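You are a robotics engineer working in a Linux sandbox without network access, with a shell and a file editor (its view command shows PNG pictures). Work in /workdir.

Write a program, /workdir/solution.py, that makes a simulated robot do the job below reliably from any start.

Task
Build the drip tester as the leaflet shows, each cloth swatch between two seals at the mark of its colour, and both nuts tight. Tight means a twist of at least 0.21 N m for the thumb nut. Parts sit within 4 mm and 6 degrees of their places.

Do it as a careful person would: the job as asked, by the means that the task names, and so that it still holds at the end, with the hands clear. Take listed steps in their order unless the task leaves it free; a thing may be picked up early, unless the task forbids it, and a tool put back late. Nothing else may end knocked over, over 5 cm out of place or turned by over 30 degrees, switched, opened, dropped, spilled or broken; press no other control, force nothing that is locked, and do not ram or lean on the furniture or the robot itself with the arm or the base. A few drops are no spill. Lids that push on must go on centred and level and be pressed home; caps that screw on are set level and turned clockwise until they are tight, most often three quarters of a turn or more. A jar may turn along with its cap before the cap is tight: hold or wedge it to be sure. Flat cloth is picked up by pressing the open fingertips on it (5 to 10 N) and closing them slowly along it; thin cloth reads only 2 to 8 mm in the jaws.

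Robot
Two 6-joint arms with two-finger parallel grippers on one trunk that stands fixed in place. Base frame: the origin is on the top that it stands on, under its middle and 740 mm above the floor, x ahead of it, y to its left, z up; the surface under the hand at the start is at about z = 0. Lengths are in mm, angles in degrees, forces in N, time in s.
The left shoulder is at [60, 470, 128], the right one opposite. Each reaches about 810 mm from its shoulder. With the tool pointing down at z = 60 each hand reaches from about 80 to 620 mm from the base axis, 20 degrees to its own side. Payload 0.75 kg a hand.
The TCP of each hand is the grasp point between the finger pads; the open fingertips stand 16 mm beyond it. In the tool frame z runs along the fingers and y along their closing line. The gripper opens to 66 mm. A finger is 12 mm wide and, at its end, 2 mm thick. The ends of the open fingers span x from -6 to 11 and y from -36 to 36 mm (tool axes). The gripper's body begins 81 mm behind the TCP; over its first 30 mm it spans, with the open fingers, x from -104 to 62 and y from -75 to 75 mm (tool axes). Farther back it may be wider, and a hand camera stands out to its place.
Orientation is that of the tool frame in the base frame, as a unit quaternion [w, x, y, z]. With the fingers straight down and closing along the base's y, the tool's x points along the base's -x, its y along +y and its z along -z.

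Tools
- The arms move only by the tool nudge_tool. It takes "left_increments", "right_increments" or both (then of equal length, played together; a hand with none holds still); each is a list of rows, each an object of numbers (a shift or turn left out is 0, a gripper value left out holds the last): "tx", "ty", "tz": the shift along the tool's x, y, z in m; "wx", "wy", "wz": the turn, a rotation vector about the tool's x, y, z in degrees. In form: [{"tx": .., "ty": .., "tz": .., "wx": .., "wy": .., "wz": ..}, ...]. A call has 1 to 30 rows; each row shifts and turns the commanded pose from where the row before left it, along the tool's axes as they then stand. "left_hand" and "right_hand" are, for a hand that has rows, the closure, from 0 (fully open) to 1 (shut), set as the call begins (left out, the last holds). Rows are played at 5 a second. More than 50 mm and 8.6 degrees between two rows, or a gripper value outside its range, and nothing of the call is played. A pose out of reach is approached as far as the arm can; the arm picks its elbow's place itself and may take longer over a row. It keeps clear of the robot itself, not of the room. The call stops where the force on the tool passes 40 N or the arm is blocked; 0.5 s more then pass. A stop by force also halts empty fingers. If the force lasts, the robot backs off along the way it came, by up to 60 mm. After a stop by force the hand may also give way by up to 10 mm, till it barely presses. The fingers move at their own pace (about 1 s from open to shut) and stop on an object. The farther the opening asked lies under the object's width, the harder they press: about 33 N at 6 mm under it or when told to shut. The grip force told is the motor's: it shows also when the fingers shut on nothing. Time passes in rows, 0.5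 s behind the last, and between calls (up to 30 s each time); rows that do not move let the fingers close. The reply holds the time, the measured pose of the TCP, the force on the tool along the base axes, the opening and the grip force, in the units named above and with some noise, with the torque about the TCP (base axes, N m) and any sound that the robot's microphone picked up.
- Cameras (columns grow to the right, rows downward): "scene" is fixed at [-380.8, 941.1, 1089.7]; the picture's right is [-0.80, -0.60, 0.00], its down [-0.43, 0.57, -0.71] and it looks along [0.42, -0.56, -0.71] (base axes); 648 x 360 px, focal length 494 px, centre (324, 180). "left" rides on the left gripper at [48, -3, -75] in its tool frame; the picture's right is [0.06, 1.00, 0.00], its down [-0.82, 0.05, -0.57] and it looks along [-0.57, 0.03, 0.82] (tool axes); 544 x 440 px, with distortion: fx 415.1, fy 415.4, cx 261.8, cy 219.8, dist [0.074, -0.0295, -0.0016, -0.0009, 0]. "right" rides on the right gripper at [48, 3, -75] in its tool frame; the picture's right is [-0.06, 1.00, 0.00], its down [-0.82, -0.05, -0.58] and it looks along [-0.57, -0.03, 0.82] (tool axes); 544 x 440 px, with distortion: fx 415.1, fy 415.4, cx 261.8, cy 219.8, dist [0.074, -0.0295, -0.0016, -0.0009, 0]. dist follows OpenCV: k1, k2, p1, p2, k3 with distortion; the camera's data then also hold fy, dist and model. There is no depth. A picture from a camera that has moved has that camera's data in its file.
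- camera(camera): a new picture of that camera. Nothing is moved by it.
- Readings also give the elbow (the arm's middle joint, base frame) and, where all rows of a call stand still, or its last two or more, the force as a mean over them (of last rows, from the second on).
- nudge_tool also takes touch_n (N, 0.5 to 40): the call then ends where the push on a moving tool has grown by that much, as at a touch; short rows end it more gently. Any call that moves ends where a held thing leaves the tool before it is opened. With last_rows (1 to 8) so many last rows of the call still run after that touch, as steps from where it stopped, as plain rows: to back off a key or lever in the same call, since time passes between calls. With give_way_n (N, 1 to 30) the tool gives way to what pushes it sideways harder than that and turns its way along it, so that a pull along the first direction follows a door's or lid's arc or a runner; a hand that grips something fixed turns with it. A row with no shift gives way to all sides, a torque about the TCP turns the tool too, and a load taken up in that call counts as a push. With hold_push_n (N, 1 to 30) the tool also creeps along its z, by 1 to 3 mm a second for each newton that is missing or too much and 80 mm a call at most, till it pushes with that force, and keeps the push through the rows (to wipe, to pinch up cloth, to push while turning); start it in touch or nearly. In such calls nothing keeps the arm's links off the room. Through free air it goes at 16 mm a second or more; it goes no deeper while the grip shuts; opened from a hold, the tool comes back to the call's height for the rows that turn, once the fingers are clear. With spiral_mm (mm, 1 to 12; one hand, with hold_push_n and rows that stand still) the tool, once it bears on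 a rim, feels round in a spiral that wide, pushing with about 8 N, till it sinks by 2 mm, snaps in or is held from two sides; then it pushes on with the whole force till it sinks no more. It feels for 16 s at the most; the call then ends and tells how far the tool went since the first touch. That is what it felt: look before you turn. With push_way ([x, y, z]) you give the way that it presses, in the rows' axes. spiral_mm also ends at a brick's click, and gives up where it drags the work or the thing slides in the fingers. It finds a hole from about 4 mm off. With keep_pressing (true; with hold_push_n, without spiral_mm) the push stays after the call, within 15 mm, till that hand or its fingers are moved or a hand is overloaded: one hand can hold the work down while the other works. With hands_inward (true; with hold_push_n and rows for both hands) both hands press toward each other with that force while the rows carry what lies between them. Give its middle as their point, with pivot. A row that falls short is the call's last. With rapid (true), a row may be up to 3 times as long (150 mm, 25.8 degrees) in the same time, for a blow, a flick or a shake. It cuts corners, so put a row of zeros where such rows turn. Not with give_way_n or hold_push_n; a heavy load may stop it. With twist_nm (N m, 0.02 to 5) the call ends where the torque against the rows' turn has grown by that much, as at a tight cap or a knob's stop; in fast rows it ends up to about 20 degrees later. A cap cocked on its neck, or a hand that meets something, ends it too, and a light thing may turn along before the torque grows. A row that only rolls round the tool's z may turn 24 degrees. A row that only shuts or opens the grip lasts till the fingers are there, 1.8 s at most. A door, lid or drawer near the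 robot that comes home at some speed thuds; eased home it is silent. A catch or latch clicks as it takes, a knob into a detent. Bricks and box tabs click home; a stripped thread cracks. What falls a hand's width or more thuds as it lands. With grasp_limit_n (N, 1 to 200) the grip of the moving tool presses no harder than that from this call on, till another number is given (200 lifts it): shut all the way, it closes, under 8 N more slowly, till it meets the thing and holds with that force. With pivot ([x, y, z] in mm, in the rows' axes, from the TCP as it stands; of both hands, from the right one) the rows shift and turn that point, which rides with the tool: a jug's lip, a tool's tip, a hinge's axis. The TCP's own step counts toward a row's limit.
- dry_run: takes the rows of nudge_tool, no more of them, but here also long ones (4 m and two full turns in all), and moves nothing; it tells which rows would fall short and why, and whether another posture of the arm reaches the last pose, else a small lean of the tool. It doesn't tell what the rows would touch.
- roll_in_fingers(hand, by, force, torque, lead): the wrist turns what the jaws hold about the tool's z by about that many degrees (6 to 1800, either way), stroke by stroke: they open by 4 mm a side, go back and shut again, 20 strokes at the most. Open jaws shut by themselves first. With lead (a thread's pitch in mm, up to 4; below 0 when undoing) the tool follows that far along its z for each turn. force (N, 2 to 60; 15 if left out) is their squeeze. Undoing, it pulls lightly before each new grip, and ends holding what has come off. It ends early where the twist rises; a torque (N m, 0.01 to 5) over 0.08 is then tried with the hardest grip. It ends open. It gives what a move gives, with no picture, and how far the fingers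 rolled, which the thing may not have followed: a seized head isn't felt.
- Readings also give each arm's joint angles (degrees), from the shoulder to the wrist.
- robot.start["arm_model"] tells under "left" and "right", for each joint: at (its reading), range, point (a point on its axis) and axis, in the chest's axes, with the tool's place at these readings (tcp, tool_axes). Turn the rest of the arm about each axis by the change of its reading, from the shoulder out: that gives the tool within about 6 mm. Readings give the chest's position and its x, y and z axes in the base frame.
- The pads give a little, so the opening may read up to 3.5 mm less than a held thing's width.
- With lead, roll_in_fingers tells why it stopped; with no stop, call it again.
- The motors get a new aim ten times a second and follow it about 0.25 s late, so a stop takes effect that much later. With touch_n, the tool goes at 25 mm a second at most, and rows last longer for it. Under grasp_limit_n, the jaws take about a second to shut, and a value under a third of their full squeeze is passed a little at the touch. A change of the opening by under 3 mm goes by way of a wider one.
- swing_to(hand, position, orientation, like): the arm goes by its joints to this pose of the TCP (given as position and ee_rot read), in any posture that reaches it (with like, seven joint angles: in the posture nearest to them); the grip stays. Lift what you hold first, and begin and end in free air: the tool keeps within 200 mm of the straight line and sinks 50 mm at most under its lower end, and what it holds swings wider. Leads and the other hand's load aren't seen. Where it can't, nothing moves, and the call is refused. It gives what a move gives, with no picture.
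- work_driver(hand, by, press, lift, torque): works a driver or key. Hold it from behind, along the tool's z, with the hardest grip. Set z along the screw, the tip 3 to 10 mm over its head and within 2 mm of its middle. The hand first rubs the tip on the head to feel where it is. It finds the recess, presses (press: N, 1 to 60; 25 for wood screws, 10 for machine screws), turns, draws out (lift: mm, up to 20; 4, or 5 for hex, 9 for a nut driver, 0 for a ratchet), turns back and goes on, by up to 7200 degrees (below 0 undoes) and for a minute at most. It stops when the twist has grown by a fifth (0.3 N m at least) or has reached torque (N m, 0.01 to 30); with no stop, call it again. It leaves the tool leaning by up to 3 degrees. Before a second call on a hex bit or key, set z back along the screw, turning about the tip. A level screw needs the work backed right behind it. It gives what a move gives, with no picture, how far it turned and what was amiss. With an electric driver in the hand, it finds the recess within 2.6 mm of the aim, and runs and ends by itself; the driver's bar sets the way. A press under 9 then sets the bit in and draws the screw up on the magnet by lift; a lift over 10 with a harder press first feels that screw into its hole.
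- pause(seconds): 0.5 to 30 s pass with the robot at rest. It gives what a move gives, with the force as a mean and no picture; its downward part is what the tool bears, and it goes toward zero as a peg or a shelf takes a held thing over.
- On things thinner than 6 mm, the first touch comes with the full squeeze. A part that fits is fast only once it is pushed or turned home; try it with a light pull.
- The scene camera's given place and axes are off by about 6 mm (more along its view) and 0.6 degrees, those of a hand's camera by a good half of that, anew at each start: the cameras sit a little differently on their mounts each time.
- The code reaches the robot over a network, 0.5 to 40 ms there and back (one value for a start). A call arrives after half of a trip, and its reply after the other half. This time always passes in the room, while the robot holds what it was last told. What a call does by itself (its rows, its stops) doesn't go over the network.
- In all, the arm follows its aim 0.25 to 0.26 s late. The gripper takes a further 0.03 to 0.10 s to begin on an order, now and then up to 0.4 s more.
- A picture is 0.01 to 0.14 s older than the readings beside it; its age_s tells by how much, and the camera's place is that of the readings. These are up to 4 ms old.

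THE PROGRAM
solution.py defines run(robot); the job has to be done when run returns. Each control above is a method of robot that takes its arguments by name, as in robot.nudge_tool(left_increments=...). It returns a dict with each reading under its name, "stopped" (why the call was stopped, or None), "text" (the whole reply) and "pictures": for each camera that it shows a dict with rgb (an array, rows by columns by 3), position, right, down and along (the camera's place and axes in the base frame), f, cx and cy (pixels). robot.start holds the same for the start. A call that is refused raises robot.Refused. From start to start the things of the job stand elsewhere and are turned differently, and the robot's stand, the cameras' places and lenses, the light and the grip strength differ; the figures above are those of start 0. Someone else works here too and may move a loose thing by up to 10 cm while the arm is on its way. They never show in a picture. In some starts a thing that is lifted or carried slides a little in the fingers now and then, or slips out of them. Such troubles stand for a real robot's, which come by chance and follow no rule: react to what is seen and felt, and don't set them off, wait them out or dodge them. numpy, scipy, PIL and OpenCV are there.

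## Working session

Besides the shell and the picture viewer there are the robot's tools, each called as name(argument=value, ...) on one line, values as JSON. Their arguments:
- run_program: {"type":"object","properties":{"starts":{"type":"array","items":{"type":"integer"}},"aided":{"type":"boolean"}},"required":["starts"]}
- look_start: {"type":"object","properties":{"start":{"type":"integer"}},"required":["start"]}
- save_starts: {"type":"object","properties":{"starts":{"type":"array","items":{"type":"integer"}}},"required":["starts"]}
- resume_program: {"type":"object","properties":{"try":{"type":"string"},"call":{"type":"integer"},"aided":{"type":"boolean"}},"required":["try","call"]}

Start 0 reads:
clock: 0.0
left_position: [328.8, 129.1, 274.0]
left_ee_rot: [-0.006, 0.002, 1.0, 0.008]
left_force: [-0.3, -0.1, 0.2]
left_ft_torque: [-0.03, -0.02, 0.01]
left_grip_width: 66.1
left_grasp_force: 0.1
left_joint angles: [51.8, 17.9, 0.0, 57.0, 0.0, 106.4, 51.5]
left_elbow: [152.7, 355.1, 394.3]
right_position: [331.8, -119.7, 273.8]
right_ee_rot: [-0.007, -0.004, 1.0, -0.008]
right_force: [-0.8, -0.3, 1.1]
right_ft_torque: [0.03, -0.02, -0.04]
right_grip_width: 66.0
right_grasp_force: 0.0
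right_joint angles: [52.2, 20.2, 0.0, 53.4, 0.1, 107.5, 51.6]
right_elbow: [158.9, -344.3, 386.4]
chest position: [-0.0, -0.3, 128.0]
chest axes: [[1.0, 0.0004, 0.0], [-0.0004, 1.0, 0.0], [0.0, 0.0, 1.0]]
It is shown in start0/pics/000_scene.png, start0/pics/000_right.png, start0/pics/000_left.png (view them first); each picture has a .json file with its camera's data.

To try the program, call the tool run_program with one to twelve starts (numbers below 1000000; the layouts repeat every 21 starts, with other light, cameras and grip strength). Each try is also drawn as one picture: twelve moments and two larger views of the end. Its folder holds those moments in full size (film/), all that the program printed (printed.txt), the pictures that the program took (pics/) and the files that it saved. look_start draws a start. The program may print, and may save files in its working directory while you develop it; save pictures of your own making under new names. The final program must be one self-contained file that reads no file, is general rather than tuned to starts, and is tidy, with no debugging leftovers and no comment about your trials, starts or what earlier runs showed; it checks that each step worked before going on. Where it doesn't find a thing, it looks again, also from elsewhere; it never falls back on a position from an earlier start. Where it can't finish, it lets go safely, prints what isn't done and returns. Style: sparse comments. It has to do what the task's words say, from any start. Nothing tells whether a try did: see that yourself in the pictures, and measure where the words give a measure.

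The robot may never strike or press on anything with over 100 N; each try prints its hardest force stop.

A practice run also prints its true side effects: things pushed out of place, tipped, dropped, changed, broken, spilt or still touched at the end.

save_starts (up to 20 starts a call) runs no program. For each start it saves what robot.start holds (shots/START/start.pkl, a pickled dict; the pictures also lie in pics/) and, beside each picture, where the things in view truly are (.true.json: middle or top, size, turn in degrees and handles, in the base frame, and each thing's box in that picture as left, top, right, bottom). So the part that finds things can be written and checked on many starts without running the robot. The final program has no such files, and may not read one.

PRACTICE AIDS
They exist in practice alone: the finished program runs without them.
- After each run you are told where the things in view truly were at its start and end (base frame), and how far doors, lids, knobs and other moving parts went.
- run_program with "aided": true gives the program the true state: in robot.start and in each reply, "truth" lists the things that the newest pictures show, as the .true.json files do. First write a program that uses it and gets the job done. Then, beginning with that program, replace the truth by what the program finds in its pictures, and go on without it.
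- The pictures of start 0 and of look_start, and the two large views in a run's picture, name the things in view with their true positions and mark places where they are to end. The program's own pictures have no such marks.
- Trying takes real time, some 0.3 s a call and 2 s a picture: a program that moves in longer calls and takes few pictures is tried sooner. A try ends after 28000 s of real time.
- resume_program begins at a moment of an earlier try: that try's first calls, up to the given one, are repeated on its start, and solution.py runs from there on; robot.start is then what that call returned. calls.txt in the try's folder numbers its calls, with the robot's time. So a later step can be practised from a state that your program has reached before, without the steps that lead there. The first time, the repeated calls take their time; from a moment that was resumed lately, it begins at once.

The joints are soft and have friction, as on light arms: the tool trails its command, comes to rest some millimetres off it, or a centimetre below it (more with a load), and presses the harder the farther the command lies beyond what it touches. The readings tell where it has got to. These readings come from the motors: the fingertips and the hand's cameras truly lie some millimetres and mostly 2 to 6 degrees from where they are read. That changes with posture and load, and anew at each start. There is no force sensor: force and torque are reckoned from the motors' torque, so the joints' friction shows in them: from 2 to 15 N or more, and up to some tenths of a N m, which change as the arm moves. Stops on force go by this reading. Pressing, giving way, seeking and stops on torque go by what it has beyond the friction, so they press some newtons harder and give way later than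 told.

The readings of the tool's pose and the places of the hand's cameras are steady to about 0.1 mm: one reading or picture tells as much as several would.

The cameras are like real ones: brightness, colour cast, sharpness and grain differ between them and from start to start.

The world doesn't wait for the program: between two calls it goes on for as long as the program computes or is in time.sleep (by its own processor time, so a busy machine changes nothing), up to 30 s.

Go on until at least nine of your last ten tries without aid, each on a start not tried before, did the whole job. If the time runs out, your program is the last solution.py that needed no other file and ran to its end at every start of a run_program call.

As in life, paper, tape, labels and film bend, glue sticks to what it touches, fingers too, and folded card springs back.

```bash
cd /workdir; ls -laR . | head -50; for f in start0/pics/*.json; do echo $f; cat $f; echo; done; nproc; free -g; python3 -V
```

```text
.:
total 16
drwxr-xr-x  4 agent agent 4096 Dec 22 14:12 .
drwxr-xr-x 22 root  root  4096 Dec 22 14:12 ..
drwxr-xr-x  2 agent agent 4096 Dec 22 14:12 pics
drwxr-xr-x  3 agent agent 4096 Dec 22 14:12 start0

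./pics:
total 8
drwxr-xr-x 2 agent agent 4096 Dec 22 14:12 .
drwxr-xr-x 4 agent agent 4096 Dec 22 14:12 ..

./start0:
total 12
drwxr-xr-x 3 agent agent 4096 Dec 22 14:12 .
drwxr-xr-x 4 agent agent 4096 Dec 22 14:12 ..
drwxr-xr-x 2 agent agent 4096 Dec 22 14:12 pics

./start0/pics:
total 952
drwxr-xr-x 2 agent agent   4096 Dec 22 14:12 .
drwxr-xr-x 3 agent agent   4096 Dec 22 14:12 ..
-rw-r--r-- 1 agent agent    272 Jan  1  1970 000_left.json
-rw-r--r-- 1 agent agent 289668 Jan  1  1970 000_left.png
-rw-r--r-- 1 agent agent    277 Jan  1  1970 000_right.json
-rw-r--r-- 1 agent agent 307259 Jan  1  1970 000_right.png
-rw-r--r-- 1 agent agent    196 Jan  1  1970 000_scene.json
-rw-r--r-- 1 agent agent 351240 Jan  1  1970 000_scene.png
start0/pics/000_left.json
{"position": [281.5, 125.4, 348.6], "right": [-0.0559, 0.9983, 0.0144], "down": [0.825, 0.0381, 0.564], "along": [0.5624, 0.0434, -0.8257], "f": 415.1, "cx": 261.8, "cy": 219.8, "fy": 415.4, "dist": [0.074, -0.0295, -0.0016, -0.0009, 0], "model": "radial", "age_s": 0.056}
start0/pics/000_right.json
{"position": [285.1, -116.3, 349.1], "right": [0.0501, 0.9986, -0.0186], "down": [0.8254, -0.0309, 0.5637], "along": [0.5623, -0.0436, -0.8258], "f": 415.1, "cx": 261.8, "cy": 219.8, "fy": 415.4, "dist": [0.074, -0.0295, -0.0016, -0.0009, 0], "model": "radial", "age_s": 0.032}
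start0/pics/000_scene.json
{"position": [-380.8, 941.1, 1089.7], "right": [-0.799, -0.6013, 0.0], "down": [-0.4253, 0.5652, -0.7069], "along": [0.425, -0.5648, -0.7073], "f": 494.5, "cx": 324.0, "cy": 180.0, "age_s": 0.036}
2
               total        used        free      shared  buff/cache   available
Mem:               3           0           3           0           0           3
Swap:              0           0           0
Python 3.13.15
```

View /workdir/start0/pics/000_scene.png

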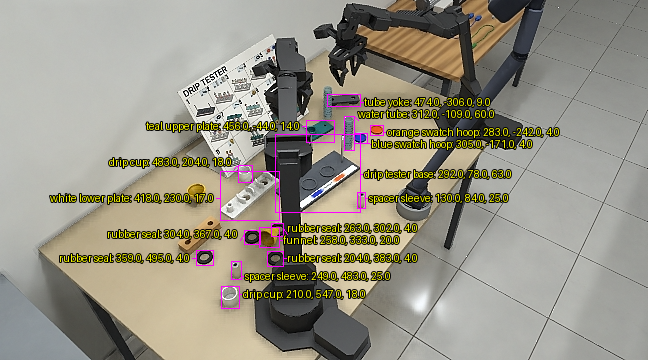

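View /workdir/start0/pics/000_right.png

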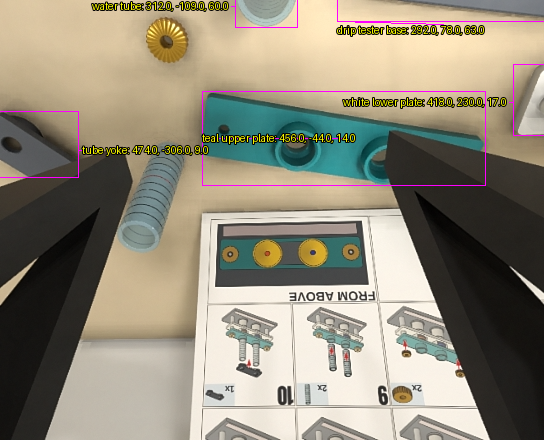

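View /workdir/start0/pics/000_left.png

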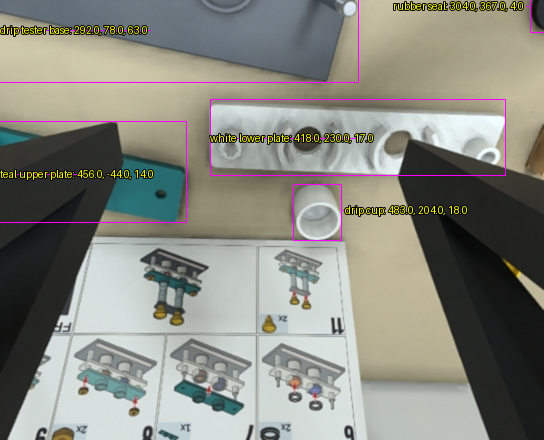

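save_starts(starts=[0,1,2,3,4,5,6,7,8,9,10,11,12,13,14,15,16,17,18,19])

```text
shots/0: start.pkl, pics/000_scene.true.json, pics/000_right.true.json, pics/000_left.true.json
shots/1: start.pkl, pics/000_scene.true.json, pics/000_right.true.json, pics/000_left.true.json
shots/2: start.pkl, pics/000_scene.true.json, pics/000_right.true.json, pics/000_left.true.json
shots/3: start.pkl, pics/000_scene.true.json, pics/000_right.true.json, pics/000_left.true.json
shots/4: start.pkl, pics/000_scene.true.json, pics/000_right.true.json, pics/000_left.true.json
shots/5: start.pkl, pics/000_scene.true.json, pics/000_right.true.json, pics/000_left.true.json
shots/6: start.pkl, pics/000_scene.true.json, pics/000_right.true.json, pics/000_left.true.json
shots/7: start.pkl, pics/000_scene.true.json, pics/000_right.true.json, pics/000_left.true.json
shots/8: start.pkl, pics/000_scene.true.json, pics/000_right.true.json, pics/000_left.true.json
shots/9: start.pkl, pics/000_scene.true.json, pics/000_right.true.json, pics/000_left.true.json
shots/10: start.pkl, pics/000_scene.true.json, pics/000_right.true.json, pics/000_left.true.json
shots/11: start.pkl, pics/000_scene.true.json, pics/000_right.true.json, pics/000_left.true.json
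shots/12: start.pkl, pics/000_scene.true.json, pics/000_right.true.json, pics/000_left.true.json
shots/13: start.pkl, pics/000_scene.true.json, pics/000_right.true.json, pics/000_left.true.json
shots/14: start.pkl, pics/000_scene.true.json, pics/000_right.true.json, pics/000_left.true.json
shots/15: start.pkl, pics/000_scene.true.json, pics/000_right.true.json, pics/000_left.true.json
shots/16: start.pkl, pics/000_scene.true.json, pics/000_right.true.json, pics/000_left.true.json
shots/17: start.pkl, pics/000_scene.true.json, pics/000_right.true.json, pics/000_left.true.json
shots/18: start.pkl, pics/000_scene.true.json, pics/000_right.true.json, pics/000_left.true.json
shots/19: start.pkl, pics/000_scene.true.json, pics/000_right.true.json, pics/000_left.true.json
```

```bash
cd /workdir; ls shots shots/0 shots/0/pics; cat shots/0/pics/*scene*.true.json; pip list 2>/dev/null
```

```text
shots:
0
1
10
11
12
13
14
15
16
17
18
19
2
3
4
5
6
7
8
9

shots/0:
pics
start.pkl

shots/0/pics:
000_left.json
000_left.png
000_left.true.json
000_right.json
000_right.png
000_right.true.json
000_scene.json
000_scene.png
000_scene.true.json
{"time_s": 0.0, "things": [{"name": "drip tester base", "centre": [292.0, 78.0, 63.0], "size": [260.0, 116.0, 127.0], "yaw": -98.0, "tilt": 0, "foot_top_z": [0.0, 127.0], "box": [275, 134, 360, 212]}, {"name": "white lower plate", "centre": [418.0, 230.0, 17.0], "size": [248.0, 56.0, 34.0], "yaw": -90.0, "tilt": 0, "foot_top_z": [0.0, 34.0], "box": [220, 171, 279, 220]}, {"name": "teal upper plate", "centre": [456.0, -44.0, 14.0], "size": [248.0, 56.0, 28.0], "yaw": -101.0, "tilt": 0, "foot_top_z": [0.0, 28.0], "box": [306, 120, 334, 142]}, {"name": "tube yoke", "centre": [474.0, -306.0, 9.0], "size": [122.0, 42.0, 17.0], "yaw": -135.0, "tilt": 0, "foot_top_z":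 [0.0, 17.0], "box": [327, 94, 360, 106]}, {"name": "drip cup", "centre": [483.0, 204.0, 18.0], "size": [40.0, 40.0, 36.0], "yaw": -91.0, "tilt": 0, "foot_top_z": [0.0, 36.0], "box": [238, 165, 252, 182]}, {"name": "spacer sleeve", "centre": [249.0, 483.0, 25.0], "size": [20.0, 20.0, 50.0], "yaw": 61.0, "tilt": 0, "foot_top_z": [0.0, 50.0], "box": [231, 261, 241, 279]}, {"name": "rubber seal", "centre": [263.0, 302.0, 4.0], "size": [44.0, 44.0, 8.0], "yaw": -96.0, "tilt": 0, "foot_top_z": [0.0, 8.0], "box": [271, 223, 283, 236]}, {"name": "rubber seal", "centre": [204.0, 383.0, 4.0], "size": [44.0, 44.0, 8.0], "yaw": -6.0, "tilt": 0, "foot_top_z": [0.0, 8.0], "box": [267, 251, 283, 266]}, {"name": "blue swatch hoop", "centre": [305.0, -171.0, 4.0], "size": [44.0, 44.0, 8.0], "yaw": 4.0, "tilt": 0, "foot_top_z": [0.0, 8.0], "box": [354, 133, 367, 143]}, {"name": "water tube", "centre": [312.0, -109.0, 60.0], "size": [30.0, 30.0, 120.0], "yaw": -152.0, "tilt": 0, "foot_top_z": [0.0, 120.0], "box": [344, 116, 354, 150]}, {"name": "funnel", "centre": [258.0, 333.0, 20.0], "size": [52.0, 52.0, 56.0], "yaw": -130.0, "tilt": 76, "foot_top_z": [-18.0, 57.0], "box": [259, 227, 279, 247]}, {"name": "drip cup", "centre": [210.0, 547.0, 18.0], "size": [40.0, 40.0, 36.0], "yaw": -16.0, "tilt": 0, "foot_top_z": [0.0, 36.0], "box": [221, 286, 239, 308]}, {"name": "spacer sleeve", "centre": [130.0, 84.0, 25.0], "size": [20.0, 20.0, 50.0], "yaw": -170.0, "tilt": 0, "foot_top_z": [0.0, 50.0], "box": [357, 192, 365, 208]}, {"name": "rubber seal", "centre": [304.0, 367.0, 4.0], "size": [44.0, 44.0, 8.0], "yaw": -90.0, "tilt": 0, "foot_top_z": [0.0, 8.0], "box": [244, 230, 260, 244]}, {"name": "rubber seal", "centre": [359.0, 495.0, 4.0], "size": [44.0, 44.0, 8.0], "yaw": -87.0, "tilt": 0, "foot_top_z":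 [0.0, 8.0], "box": [196, 250, 213, 265]}, {"name": "orange swatch hoop", "centre": [283.0, -242.0, 4.0], "size": [44.0, 44.0, 8.0], "yaw": -42.0, "tilt": 0, "foot_top_z": [0.0, 8.0], "box": [370, 125, 383, 135]}]}
```

save_starts(starts=[20,21,22,23,24,25,26,27,28,29,30,31,32,33,34,35,36,37,38,39])

```text
shots/20: start.pkl, pics/000_scene.true.json, pics/000_right.true.json, pics/000_left.true.json
shots/21: start.pkl, pics/000_scene.true.json, pics/000_right.true.json, pics/000_left.true.json
shots/22: start.pkl, pics/000_scene.true.json, pics/000_right.true.json, pics/000_left.true.json
shots/23: start.pkl, pics/000_scene.true.json, pics/000_right.true.json, pics/000_left.true.json
shots/24: start.pkl, pics/000_scene.true.json, pics/000_right.true.json, pics/000_left.true.json
shots/25: start.pkl, pics/000_scene.true.json, pics/000_right.true.json, pics/000_left.true.json
shots/26: start.pkl, pics/000_scene.true.json, pics/000_right.true.json, pics/000_left.true.json
shots/27: start.pkl, pics/000_scene.true.json, pics/000_right.true.json, pics/000_left.true.json
shots/28: start.pkl, pics/000_scene.true.json, pics/000_right.true.json, pics/000_left.true.json
shots/29: start.pkl, pics/000_scene.true.json, pics/000_right.true.json, pics/000_left.true.json
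shots/30: start.pkl, pics/000_scene.true.json, pics/000_right.true.json, pics/000_left.true.json
shots/31: start.pkl, pics/000_scene.true.json, pics/000_right.true.json, pics/000_left.true.json
shots/32: start.pkl, pics/000_scene.true.json, pics/000_right.true.json, pics/000_left.true.json
shots/33: start.pkl, pics/000_scene.true.json, pics/000_right.true.json, pics/000_left.true.json
shots/34: start.pkl, pics/000_scene.true.json, pics/000_right.true.json, pics/000_left.true.json
shots/35: start.pkl, pics/000_scene.true.json, pics/000_right.true.json, pics/000_left.true.json
shots/36: start.pkl, pics/000_scene.true.json, pics/000_right.true.json, pics/000_left.true.json
shots/37: start.pkl, pics/000_scene.true.json, pics/000_right.true.json, pics/000_left.true.json
shots/38: start.pkl, pics/000_scene.true.json, pics/000_right.true.json, pics/000_left.true.json
shots/39: start.pkl, pics/000_scene.true.json, pics/000_right.true.json, pics/000_left.true.json
```

```bash
cd /workdir; mkdir -p tmp; python3 -c "
import cv2,numpy as np
ims=[cv2.imread(f'shots/{i}/pics/000_scene.png') for i in range(12)]
cv2.imwrite('tmp/a.png',np.vstack([np.hstack(ims[i*3:i*3+3]) for i in range(4)]))
cv2.imwrite('tmp/b.png',cv2.resize(ims[0][20:330,150:450],None,fx=4,fy=4,interpolation=cv2.INTER_CUBIC))
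"
```

```text
(no output)
```

View /workdir/tmp/a.png

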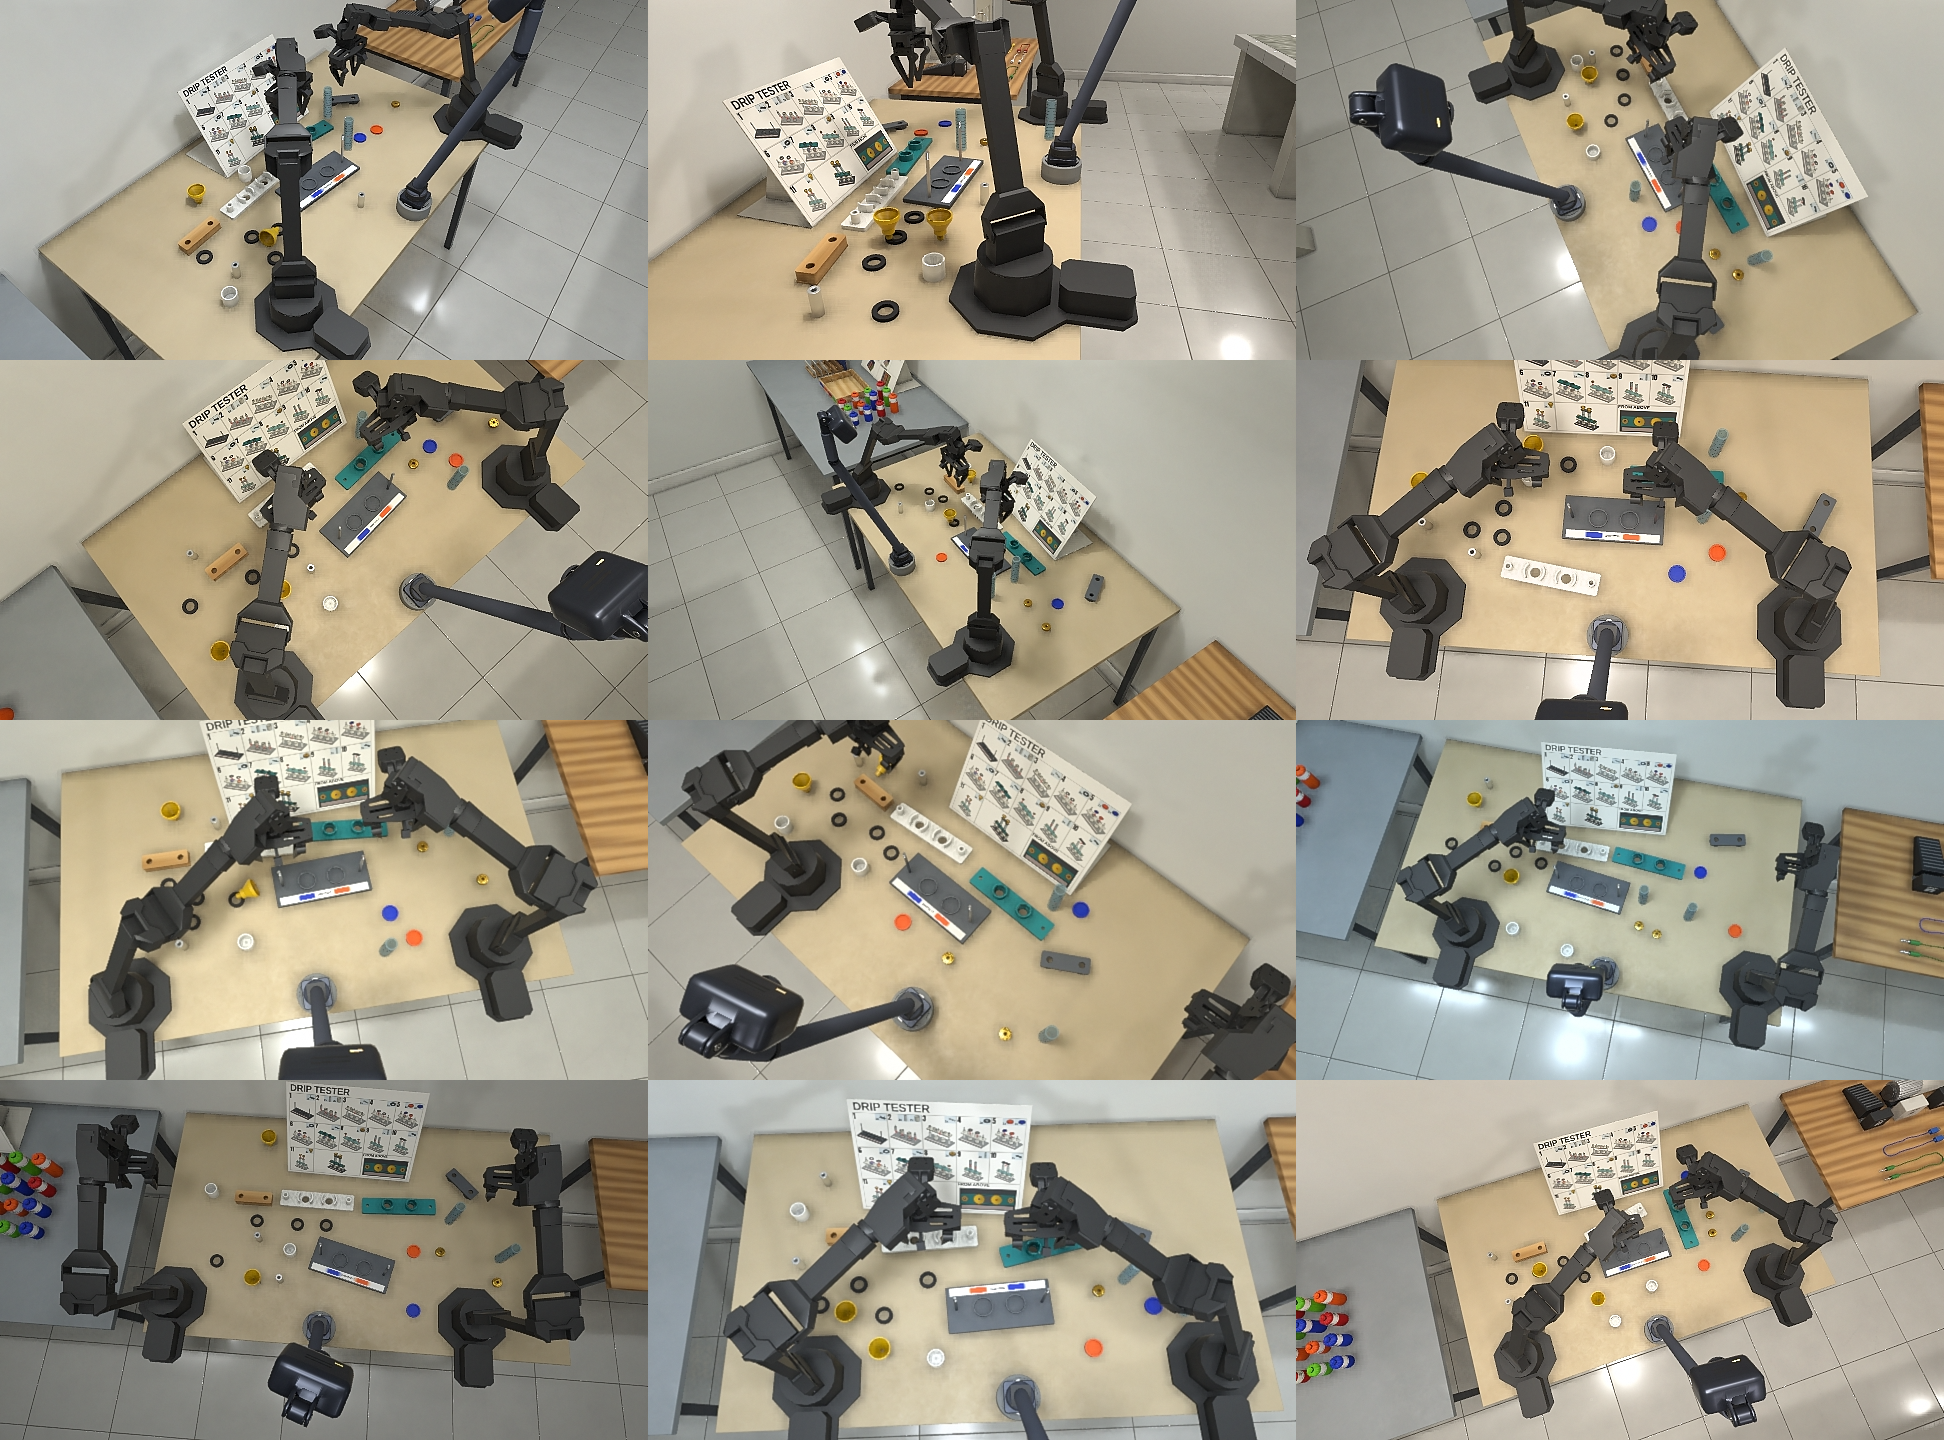

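View /workdir/tmp/b.png

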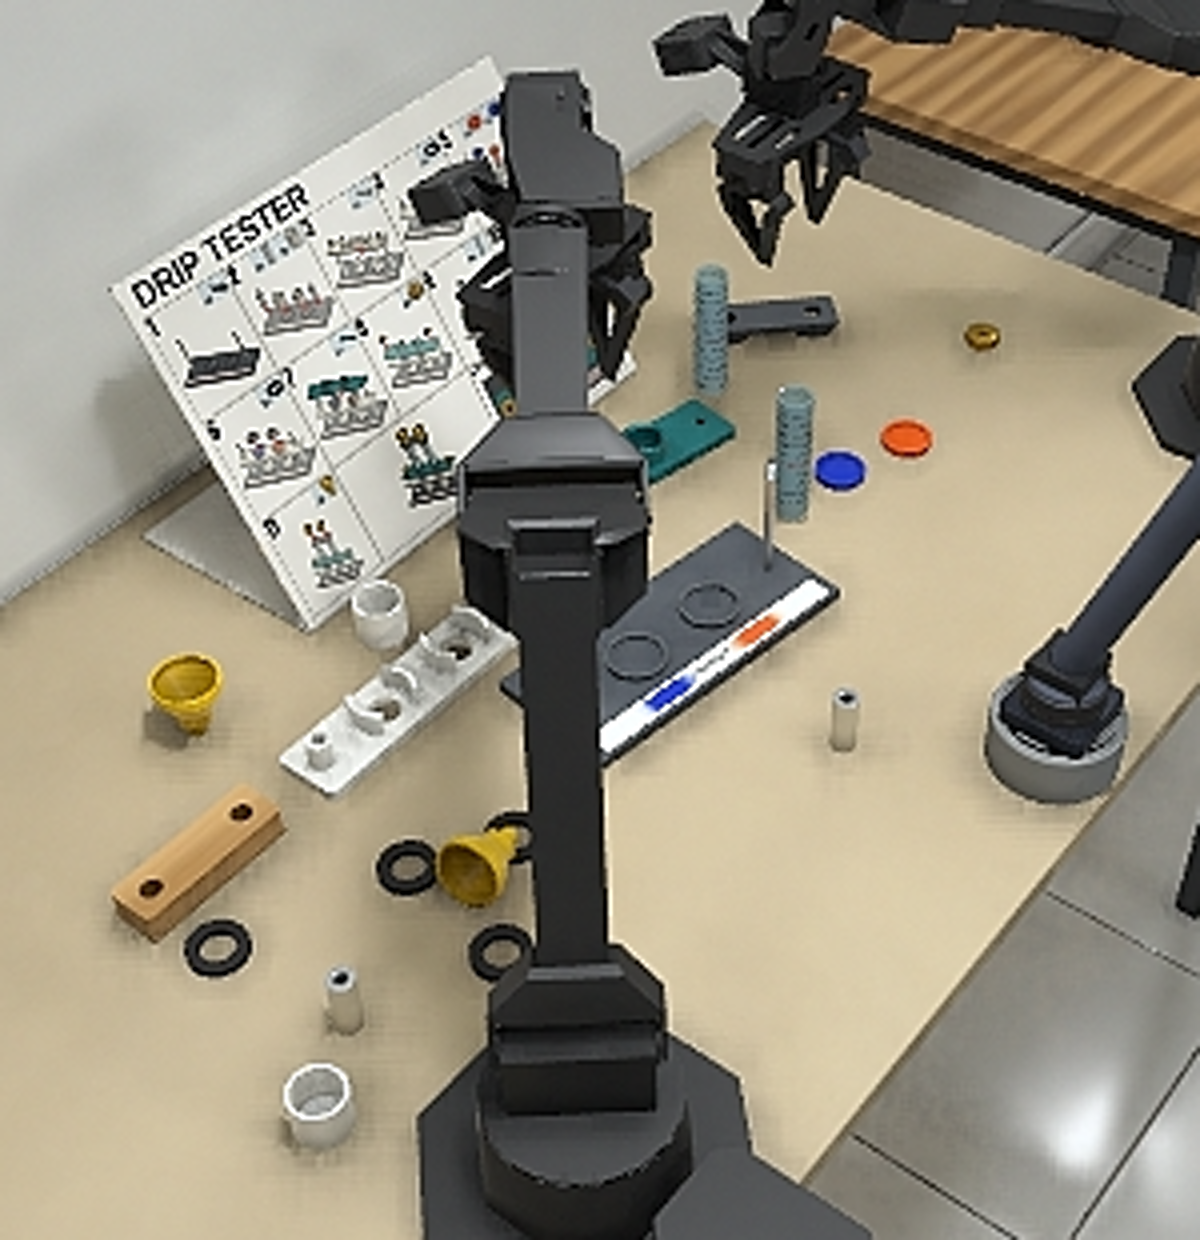

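```bash
cd /workdir; python3 -c "
import json,pickle
for i in range(22):
    seen={}
    for c in ['scene','left','right']:
        for t in json.load(open(f'shots/{i}/pics/000_{c}.true.json'))['things']:
            seen[(t['name'],tuple(t.get('centre',t.get('top',[]))))]=t
    d=pickle.load(open(f'shots/{i}/start.pkl','rb'))
    print('==',i,len(seen),d['left_position'],d['right_position'],d['pictures']['scene']['position'],d['pictures']['scene']['f'],d['chest position'])
    s=''
    for k in sorted(seen):
        t=seen[k]; s+='%s %s y%d%s; '%(''.join(w[:4] for w in t['name'].split()[:2]),[int(v) for v in k[1]],t['yaw'],(' T%d'%t['tilt']) if t['tilt'] else '')
    print(s)
"; cat shots/0/pics/000_right.true.json
```

```text
== 0 16 [328.8, 129.1, 274.0] [331.8, -119.7, 273.8] [-380.8  941.1 1089.7] 494.5 [-0.0, -0.3, 128.0]
blueswat [305, -171, 4] y4; dripcup [210, 547, 18] y-16; dripcup [483, 204, 18] y-91; driptest [292, 78, 63] y-98; funn [258, 333, 20] y-130 T76; oranswat [283, -242, 4] y-42; rubbseal [204, 383, 4] y-6; rubbseal [263, 302, 4] y-96; rubbseal [304, 367, 4] y-90; rubbseal [359, 495, 4] y-87; spacslee [130, 84, 25] y-170; spacslee [249, 483, 25] y61; tealuppe [456, -44, 14] y-101; tubeyoke [474, -306, 9] y-135; watetube [312, -109, 60] y-152; whitlowe [418, 230, 17] y-90; 
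== 1 16 [330.0, 127.0, 273.9] [330.1, -123.7, 273.5] [  -3.  1087.   522.4] 462.3 [0.0, 0.1, 128.0]
blueswat [392, -322, 4] y-92; dripcup [205, 450, 18] y20; driptest [278, 88, 63] y-96; funn [225, 335, 28] y-126; oranswat [445, -227, 4] y-169; rubbseal [255, 557, 4] y-63; rubbseal [302, 270, 4] y-85; rubbseal [313, 352, 4] y-115; rubbseal [324, 440, 4] y-104; spacslee [164, 177, 25] y30; spacslee [360, 580, 25] y-132; tealuppe [418, -50, 14] y-90; tubeyoke [558, -240, 9] y43; watetube [45, -262, 60] y-80; watetube [291, -130, 60] y4; whitlowe [408, 217, 17] y-92; 
== 2 16 [313.2, 164.5, 274.2] [272.8, -93.9, 274.1] [  21.7 -320.7 1120.4] 393.1 [-0.2, 0.1, 127.9]
blueswat [190, -150, 4] y-16; dripcup [129, 114, 18] y138; dripcup [205, 423, 18] y-165; driptest [300, -7, 63] y-88; funn [219, 350, 28] y159; oranswat [275, -200, 4] y99; rubbseal [224, 196, 4] y-80; rubbseal [293, 246, 4] y-78; rubbseal [327, 332, 4] y-59; rubbseal [346, 424, 4] y53; spacslee [123, 309, 25] y35; spacslee [258, 420, 25] y-10; tealuppe [419, -150, 14] y-89; tubeyoke [222, -423, 9] y99; watetube [185, -58, 60] y-54; whitlowe [417, 144, 17] y-90; 
== 3 16 [323.5, 143.5, 274.7] [326.3, -133.5, 275.4] [  49.7  288.1 1208.3] 421.0 [-0.1, 0.0, 127.9]
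blueswat [302, -343, 4] y161; dripcup [134, 207, 18] y153; dripcup [167, 355, 18] y107; driptest [273, -41, 63] y-84; funn [247, 285, 28] y-61; oranswat [216, -371, 4] y121; rubbseal [324, 191, 4] y-75; rubbseal [325, 261, 4] y-94; rubbseal [337, 326, 4] y-95; rubbseal [386, 512, 4] y131; spacslee [243, 185, 25] y-60; spacslee [494, 417, 25] y-43; tealuppe [397, -175, 14] y-85; tubeyoke [360, -477, 9] y88; watetube [167, -305, 60] y-172; whitlowe [470, 97, 17] y-88; 
== 4 16 [281.2, 64.5, 273.2] [287.6, -206.1, 295.9] [ -446.4 -1189.6  1449.5] 494.5 [-0.0, -0.1, 127.9]
blueswat [388, -464, 4] y-8; dripcup [251, 227, 18] y116; driptest [289, -107, 63] y-89; funn [275, 101, 36] y139; oranswat [148, -44, 4] y-76; rubbseal [203, 428, 4] y-46; rubbseal [291, 95, 4] y-60; rubbseal [303, 328, 4] y-180; rubbseal [328, 250, 4] y-89; spacslee [135, 277, 25] y164; spacslee [618, 266, 25] y-43; tealuppe [422, -192, 14] y-87; tubeyoke [544, -485, 9] y-148; watetube [206, -301, 60] y79; watetube [324, -288, 60] y171; whitlowe [418, 80, 17] y-90; 
== 5 16 [292.5, 199.3, 274.8] [274.1, -88.9, 273.6] [ -20.9  -30.9 1241.9] 489.5 [0.1, 0.1, 128.1]
blueswat [166, -163, 4] y-85; dripcup [393, 237, 18] y-16; dripcup [466, 35, 18] y24; driptest [294, 6, 63] y-90; funn [350, 502, 28] y-133; oranswat [227, -264, 4] y-120; rubbseal [230, 291, 4] y-103; rubbseal [244, 371, 4] y-96; rubbseal [308, 296, 4] y-122; rubbseal [439, 138, 4] y-117; spacslee [179, 349, 25] y-96; spacslee [247, 484, 25] y-11; tealuppe [418, -150, 14] y-90; tubeyoke [339, -521, 9] y153; watetube [501, -247, 60] y-96; whitlowe [139, 155, 17] y-98; 
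== 6 16 [286.4, 38.0, 274.4] [287.3, -206.4, 304.2] [ -63.1   -8.9 1113.8] 429.0 [0.1, 0.1, 127.9]
blueswat [181, -226, 4] y167; dripcup [158, 161, 18] y-16; driptest [303, -58, 63] y-87; funn [293, 148, 20] y29 T76; oranswat [105, -275, 4] y-152; rubbseal [237, 300, 4] y-96; rubbseal [281, 178, 4] y-102; rubbseal [303, 284, 4] y-98; rubbseal [349, 356, 4] y-78; spacslee [174, 324, 25] y42; spacslee [503, 209, 25] y71; tealuppe [439, -142, 14] y-95; tubeyoke [465, -334, 9] y177; watetube [83, -192, 60] y-23; watetube [389, -436, 60] y-4; whitlowe [423, 125, 17] y-92; 
== 7 16 [348.6, 397.5, 275.9] [300.3, -469.1, 324.3] [ -11.7 -216.1 1181.1] 477.9 [-0.0, -0.1, 128.0]
blueswat [474, -148, 4] y108; dripcup [125, 614, 18] y-63; dripcup [175, 363, 18] y-46; driptest [256, 151, 63] y-89; funn [438, 546, 17] y107 T68; oranswat [143, 176, 4] y79; rubbseal [240, 522, 4] y-90; rubbseal [264, 339, 4] y-111; rubbseal [282, 412, 4] y-93; rubbseal [293, 586, 4] y103; spacslee [408, 614, 25] y14; spacslee [486, 428, 25] y-163; tealuppe [368, 0, 14] y-90; tubeyoke [334, -204, 9] y-59; watetube [436, -86, 60] y-15; whitlowe [380, 298, 17] y-85; 
== 8 16 [276.4, 222.0, 301.7] [300.2, -469.3, 324.5] [-222.6  -97.1 1564.3] 494.5 [-0.1, 0.0, 128.0]
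blueswat [402, -253, 4] y32; dripcup [48, 127, 18] y-138; dripcup [85, 315, 18] y13; driptest [275, 108, 63] y-97; funn [250, 359, 28] y-10; oranswat [222, -393, 4] y-40; rubbseal [291, 438, 4] y-91; rubbseal [330, 285, 4] y-90; rubbseal [342, 606, 4] y-30; rubbseal [354, 380, 4] y-85; spacslee [582, 535, 25] y-51; tealuppe [401, -74, 14] y-95; tubeyoke [535, -326, 9] y101; watetube [240, -234, 60] y98; watetube [267, -78, 60] y-78; whitlowe [405, 191, 17] y-90; 
== 9 16 [300.0, 470.8, 323.6] [324.8, -435.5, 330.9] [-105.6  -24.8 1184.2] 377.9 [-0.1, -0.1, 127.9]
blueswat [79, -290, 4] y-56; dripcup [241, 114, 18] y-70; dripcup [432, 399, 18] y113; driptest [211, -88, 63] y-105; funn [136, 218, 28] y-47; oranswat [273, -288, 4] y-68; rubbseal [193, 351, 4] y152; rubbseal [338, 100, 4] y-91; rubbseal [341, 237, 4] y-116; rubbseal [342, 4, 4] y95; spacslee [143, 136, 25] y-108; spacslee [276, 221, 25] y-23; tealuppe [428, -235, 14] y-87; tubeyoke [524, -447, 9] y44; watetube [269, -566, 60] y120; whitlowe [429, 41, 17] y-91; 
== 10 16 [300.8, 186.7, 276.0] [285.7, -41.0, 274.3] [ -56.9  100.  1170.6] 476.6 [0.1, -0.0, 128.1]
blueswat [207, -353, 4] y-2; dripcup [96, 187, 18] y87; dripcup [490, 542, 18] y155; driptest [220, 30, 63] y93; funn [119, 316, 28] y140; oranswat [109, -193, 4] y-22; rubbseal [208, 316, 4] y105; rubbseal [240, 475, 4] y-113; rubbseal [290, 382, 4] y-94; rubbseal [296, 207, 4] y-82; spacslee [344, 530, 25] y90; spacslee [581, 477, 25] y-115; tealuppe [375, -104, 14] y103; tubeyoke [406, -313, 9] y-114; watetube [280, -289, 60] y45; whitlowe [405, 202, 17] y-88; 
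== 11 16 [281.9, 62.0, 273.3] [304.5, -180.3, 317.1] [  -9.6  128.3 1252.9] 349.3 [-0.1, 0.0, 128.1]
blueswat [521, -308, 4] y-35; dripcup [76, 134, 18] y123; dripcup [152, -28, 18] y69; driptest [293, -10, 63] y-90; funn [166, 166, 28] y43; funn [328, 330, 36] y171; oranswat [165, -240, 4] y6; rubbseal [265, 190, 4] y-100; rubbseal [345, 248, 4] y-76; rubbseal [345, 446, 4] y-117; spacslee [258, 467, 25] y34; spacslee [442, 487, 25] y-139; tealuppe [367, -225, 14] y180; tubeyoke [420, -486, 9] y-45; watetube [227, -388, 60] y23; whitlowe [421, 17, 17] y102; 
== 12 16 [395.7, 469.0, 270.3] [394.8, -384.3, 276.1] [   7.4  -30.2 1263.6] 477.0 [-0.0, -0.1, 127.9]
blueswat [167, -579, 4] y-133; dripcup [366, -13, 18] y83; dripcup [451, 134, 18] y71; driptest [191, -119, 63] y113; funn [305, 237, 28] y57; oranswat [275, -475, 4] y29; rubbseal [217, 124, 4] y-100; rubbseal [284, 280, 4] y-106; rubbseal [362, 87, 4] y-96; rubbseal [391, 401, 4] y59; spacslee [208, 282, 25] y-95; spacslee [439, 68, 25] y-54; tealuppe [400, -232, 14] y-92; tubeyoke [476, -525, 9] y-111; watetube [192, -363, 60] y-64; whitlowe [112, 167, 17] y-97; 
== 13 16 [328.4, 131.5, 273.9] [275.9, -81.1, 273.4] [ -43.5  -50.1 1186.6] 445.4 [0.1, -0.1, 127.9]
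blueswat [402, -235, 4] y-127; dripcup [132, 335, 18] y-163; dripcup [164, 107, 18] y116; driptest [301, 53, 63] y-91; funn [247, 345, 28] y-164; oranswat [83, -97, 4] y160; rubbseal [232, 444, 4] y-98; rubbseal [244, 345, 4] y-90; rubbseal [251, 245, 4] y-94; spacslee [321, 232, 25] y81; spacslee [471, 593, 25] y52; tealuppe [458, -37, 14] y-85; tubeyoke [513, -280, 9] y35; watetube [191, 30, 60] y-142; watetube [342, -136, 60] y-47; whitlowe [442, 232, 17] y87; 
== 14 16 [268.6, 108.1, 313.5] [300.2, -471.0, 323.7] [   8.4  -65.9 1177.6] 382.0 [0.2, -0.1, 128.1]
blueswat [249, -372, 4] y-124; dripcup [56, 280, 18] y165; dripcup [192, 469, 18] y-138; driptest [283, -11, 63] y-80; funn [536, 230, 28] y156; funn [590, 325, 28] y70; oranswat [122, -326, 4] y42; rubbseal [225, 265, 4] y-81; rubbseal [244, 187, 4] y-122; rubbseal [338, 299, 4] y50; spacslee [265, 356, 25] y-19; tealuppe [415, -146, 14] y-87; tubeyoke [371, -368, 9] y-113; watetube [128, -3, 60] y-70; watetube [171, -234, 60] y-64; whitlowe [418, 130, 17] y-90; 
== 15 16 [275.9, 87.1, 274.4] [313.8, -162.3, 274.6] [   7.7  210.7 1200.6] 308.5 [-0.1, 0.2, 127.9]
blueswat [241, -323, 4] y-16; dripcup [62, 267, 18] y43; dripcup [166, -31, 18] y119; driptest [303, -78, 63] y-90; funn [269, 364, 28] y-128; oranswat [97, -313, 4] y119; rubbseal [257, 242, 4] y-82; rubbseal [264, 144, 4] y-83; rubbseal [375, 176, 4] y-86; rubbseal [397, 417, 4] y55; spacslee [196, 109, 25] y171; spacslee [496, 363, 25] y48; tealuppe [469, -263, 14] y92; tubeyoke [361, -517, 9] y103; watetube [305, -307, 60] y6; whitlowe [453, 70, 17] y-86; 
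== 16 16 [331.4, 121.9, 273.5] [328.6, -128.1, 274.4] [ -96.4 -247.2 1538. ] 478.8 [-0.0, 0.1, 127.9]
blueswat [82, -276, 4] y-167; dripcup [150, 3, 18] y-94; dripcup [205, 328, 18] y27; driptest [283, 5, 63] y-90; funn [429, 458, 28] y96; oranswat [141, -182, 4] y141; rubbseal [255, 254, 4] y-118; rubbseal [326, 301, 4] y-101; rubbseal [338, 198, 4] y-95; spacslee [122, 198, 25] y-130; spacslee [265, 427, 25] y-22; tealuppe [423, -171, 14] y-96; tubeyoke [297, -409, 9] y-162; watetube [46, -174, 60] y136; watetube [316, -172, 60] y-180; whitlowe [418, 130, 17] y-90; 
== 17 16 [310.7, 169.2, 275.8] [280.6, -64.0, 274.4] [ -45.4    1.4 1215.6] 458.3 [-0.0, -0.3, 128.0]
blueswat [109, -39, 4] y148; dripcup [571, 312, 18] y154; driptest [303, -34, 63] y-93; funn [235, 560, 28] y-39; funn [238, 409, 28] y-24; rubbseal [321, 269, 4] y-106; rubbseal [322, 172, 4] y-80; rubbseal [323, 446, 4] y-69; rubbseal [355, 566, 4] y-120; spacslee [275, 333, 25] y-173; spacslee [491, 471, 25] y46; tealuppe [413, -46, 14] y-90; tubeyoke [493, -269, 9] y128; watetube [28, -250, 60] y11; watetube [230, -278, 60] y73; whitlowe [403, 249, 17] y-87; 
== 18 16 [299.9, 470.2, 321.6] [315.5, -275.4, 327.6] [-149.9 -101.6 1198.7] 447.6 [-0.0, -0.0, 128.0]
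blueswat [79, -186, 4] y-86; dripcup [135, -80, 18] y-171; dripcup [144, 254, 18] y-157; driptest [255, -119, 63] y-87; funn [497, 258, 28] y-64; rubbseal [195, 171, 4] y77; rubbseal [196, 346, 4] y-100; rubbseal [287, 73, 4] y5; rubbseal [300, 163, 4] y-75; spacslee [49, -64, 25] y-65; spacslee [189, 85, 25] y145; tealuppe [368, -250, 14] y-90; tubeyoke [435, -486, 9] y152; watetube [182, -393, 60] y-63; watetube [450, -388, 60] y-117; whitlowe [403, 23, 17] y-98; 
== 19 16 [313.8, 277.4, 275.5] [278.8, -70.3, 273.5] [-287.8  193.3 1532.6] 494.5 [-0.1, 0.0, 127.9]
blueswat [103, 60, 4] y150; dripcup [228, 407, 18] y-12; dripcup [246, 254, 18] y-174; driptest [295, 41, 63] y-93; funn [323, 635, 28] y-156; funn [343, 384, 17] y145 T68; oranswat [173, 24, 4] y88; rubbseal [286, 329, 4] y-71; rubbseal [321, 244, 4] y-77; rubbseal [345, 435, 4] y137; spacslee [579, 393, 25] y146; tealuppe [415, -82, 14] y-86; tubeyoke [373, -390, 9] y-23; watetube [218, -143, 60] y177; watetube [468, -287, 60] y157; whitlowe [428, 224, 17] y-90; 
== 20 16 [287.1, 35.5, 274.8] [361.0, -295.7, 276.3] [-131.5  -61.  1156.9] 494.5 [-0.1, 0.0, 128.0]
blueswat [347, -305, 4] y-13; dripcup [89, 87, 18] y-158; dripcup [124, 345, 18] y103; driptest [303, -98, 63] y-86; funn [188, 211, 28] y-106; oranswat [273, -328, 4] y-86; rubbseal [216, 337, 4] y-68; rubbseal [298, 232, 4] y-147; rubbseal [323, 83, 4] y-90; rubbseal [333, 144, 4] y-89; spacslee [166, -156, 25] y-170; spacslee [541, 231, 25] y-42; tealuppe [426, -286, 14] y-89; tubeyoke [541, -461, 9] y3; watetube [62, -239, 60] y30; whitlowe [419, 10, 17] y-90; 
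== 21 16 [326.3, 134.9, 274.6] [331.8, -118.2, 273.6] [-133.3  222.4 1158.8] 464.9 [0.0, 0.2, 128.1]
blueswat [305, -171, 4] y4; dripcup [210, 547, 18] y-16; dripcup [483, 204, 18] y-91; driptest [292, 78, 63] y-98; funn [258, 333, 20] y-130 T76; oranswat [283, -242, 4] y-42; rubbseal [204, 383, 4] y-6; rubbseal [263, 302, 4] y-96; rubbseal [304, 367, 4] y-90; rubbseal [359, 495, 4] y-87; spacslee [130, 84, 25] y-170; tealuppe [456, -44, 14] y-101; tubeyoke [474, -306, 9] y-135; watetube [312, -109, 60] y-152; watetube [466, -203, 60] y5; whitlowe [418, 230, 17] y-90; 
{"time_s": 0.0, "things": [{"name": "drip tester base", "centre": [292.0, 78.0, 63.0], "size": [260.0, 116.0, 127.0], "yaw": -98.0, "tilt": 0, "foot_top_z": [0.0, 127.0], "box": [337, -15, 550, 21]}, {"name": "white lower plate", "centre": [418.0, 230.0, 17.0], "size": [248.0, 56.0, 34.0], "yaw": -90.0, "tilt": 0, "foot_top_z": [0.0, 34.0], "box": [513, 64, 549, 135]}, {"name": "teal upper plate", "centre": [456.0, -44.0, 14.0], "size": [248.0, 56.0, 28.0], "yaw": -101.0, "tilt": 0, "foot_top_z": [0.0, 28.0], "box": [202, 91, 485, 185]}, {"name": "tube yoke", "centre": [474.0, -306.0, 9.0], "size": [122.0, 42.0, 17.0], "yaw": -135.0, "tilt": 0, "foot_top_z": [0.0, 17.0], "box": [-22, 111, 78, 177]}, {"name": "drip cup", "centre": [483.0, 204.0, 18.0], "size": [40.0, 40.0, 36.0], "yaw": -91.0, "tilt": 0, "foot_top_z": [0.0, 36.0]}, {"name": "spacer sleeve", "centre": [249.0, 483.0, 25.0], "size": [20.0, 20.0, 50.0], "yaw": 61.0, "tilt": 0, "foot_top_z": [0.0, 50.0]}, {"name": "rubber seal", "centre": [263.0, 302.0, 4.0], "size": [44.0, 44.0, 8.0], "yaw": -96.0, "tilt": 0, "foot_top_z": [0.0, 8.0]}, {"name": "rubber seal", "centre": [204.0, 383.0, 4.0], "size": [44.0, 44.0, 8.0], "yaw": -6.0, "tilt": 0, "foot_top_z":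 [0.0, 8.0]}, {"name": "blue swatch hoop", "centre": [305.0, -171.0, 4.0], "size": [44.0, 44.0, 8.0], "yaw": 4.0, "tilt": 0, "foot_top_z": [0.0, 8.0]}, {"name": "water tube", "centre": [312.0, -109.0, 60.0], "size": [30.0, 30.0, 120.0], "yaw": -152.0, "tilt": 0, "foot_top_z": [0.0, 120.0], "box": [235, -11, 297, 27]}, {"name": "funnel", "centre": [258.0, 333.0, 20.0], "size": [52.0, 52.0, 56.0], "yaw": -130.0, "tilt": 76, "foot_top_z": [-18.0, 57.0]}, {"name": "drip cup", "centre": [210.0, 547.0, 18.0], "size": [40.0, 40.0, 36.0], "yaw": -16.0, "tilt": 0, "foot_top_z": [0.0, 36.0]}, {"name": "spacer sleeve", "centre": [130.0, 84.0, 25.0], "size": [20.0, 20.0, 50.0], "yaw": -170.0, "tilt": 0, "foot_top_z": [0.0, 50.0]}, {"name": "rubber seal", "centre": [304.0, 367.0, 4.0], "size": [44.0, 44.0, 8.0], "yaw": -90.0, "tilt": 0, "foot_top_z": [0.0, 8.0]}, {"name": "rubber seal", "centre": [359.0, 495.0, 4.0], "size": [44.0, 44.0, 8.0], "yaw": -87.0, "tilt": 0, "foot_top_z": [0.0, 8.0]}, {"name": "orange swatch hoop", "centre": [283.0, -242.0, 4.0], "size": [44.0, 44.0, 8.0], "yaw": -42.0, "tilt": 0, "foot_top_z": [0.0, 8.0]}]}
```

look_start(start=9)

```text
clock: 0.0
left_position: [300.0, 470.8, 323.6]
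left_ee_rot: [-0.009, 0.002, 1.0, 0.0]
left_force: [0.5, 0.4, -0.1]
left_ft_torque: [-0.04, -0.02, -0.01]
left_grip_width: 65.7
left_grasp_force: 0.0
left_joint angles: [-0.1, -19.1, 0.0, 91.2, 0.0, 109.0, -0.4]
left_elbow: [16.9, 470.6, 429.6]
right_position: [324.8, -435.5, 330.9]
right_ee_rot: [-0.01, -0.001, 1.0, -0.001]
right_force: [-0.8, -0.1, 1.4]
right_ft_torque: [0.0, 0.01, -0.04]
right_grip_width: 65.7
right_grasp_force: 0.1
right_joint angles: [7.3, -13.7, 0.0, 84.8, 0.1, 110.0, 7.3]
right_elbow: [46.9, -472.3, 433.8]
chest position: [-0.1, -0.1, 127.9]
chest axes: [[1.0, 0.0004, 0.0], [-0.0004, 1.0, 0.0], [0.0, 0.0, 1.0]]
pictures: runs/003_start9/pics/000_scene.png, runs/003_start9/pics/000_right.png, runs/003_start9/pics/000_left.png
```

View /workdir/runs/003_start9/pics/000_scene.png

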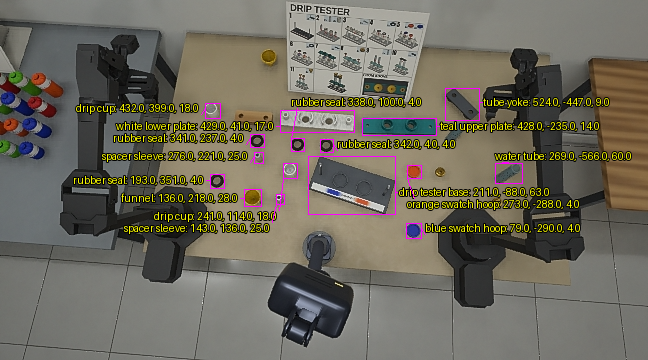

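```bash
cd /workdir; python3 -c "
import cv2,numpy as np
ims=[cv2.imread(f'shots/{i}/pics/000_scene.png') for i in range(12,40)]
cv2.imwrite('tmp/a.png',np.vstack([np.hstack(ims[i*3:i*3+3]) for i in range(4)]))
ims=[cv2.imread(f'shots/{i}/pics/000_{c}.png') for i in range(1,7) for c in ['left','right']]
cv2.imwrite('tmp/b.png',np.vstack([np.hstack(ims[i*4:i*4+4]) for i in range(3)]))
"; ls -R runs
```

```text
runs:
003_start9

runs/003_start9:
pics

runs/003_start9/pics:
000_left.json
000_left.png
000_right.json
000_right.png
000_scene.json
000_scene.png
```

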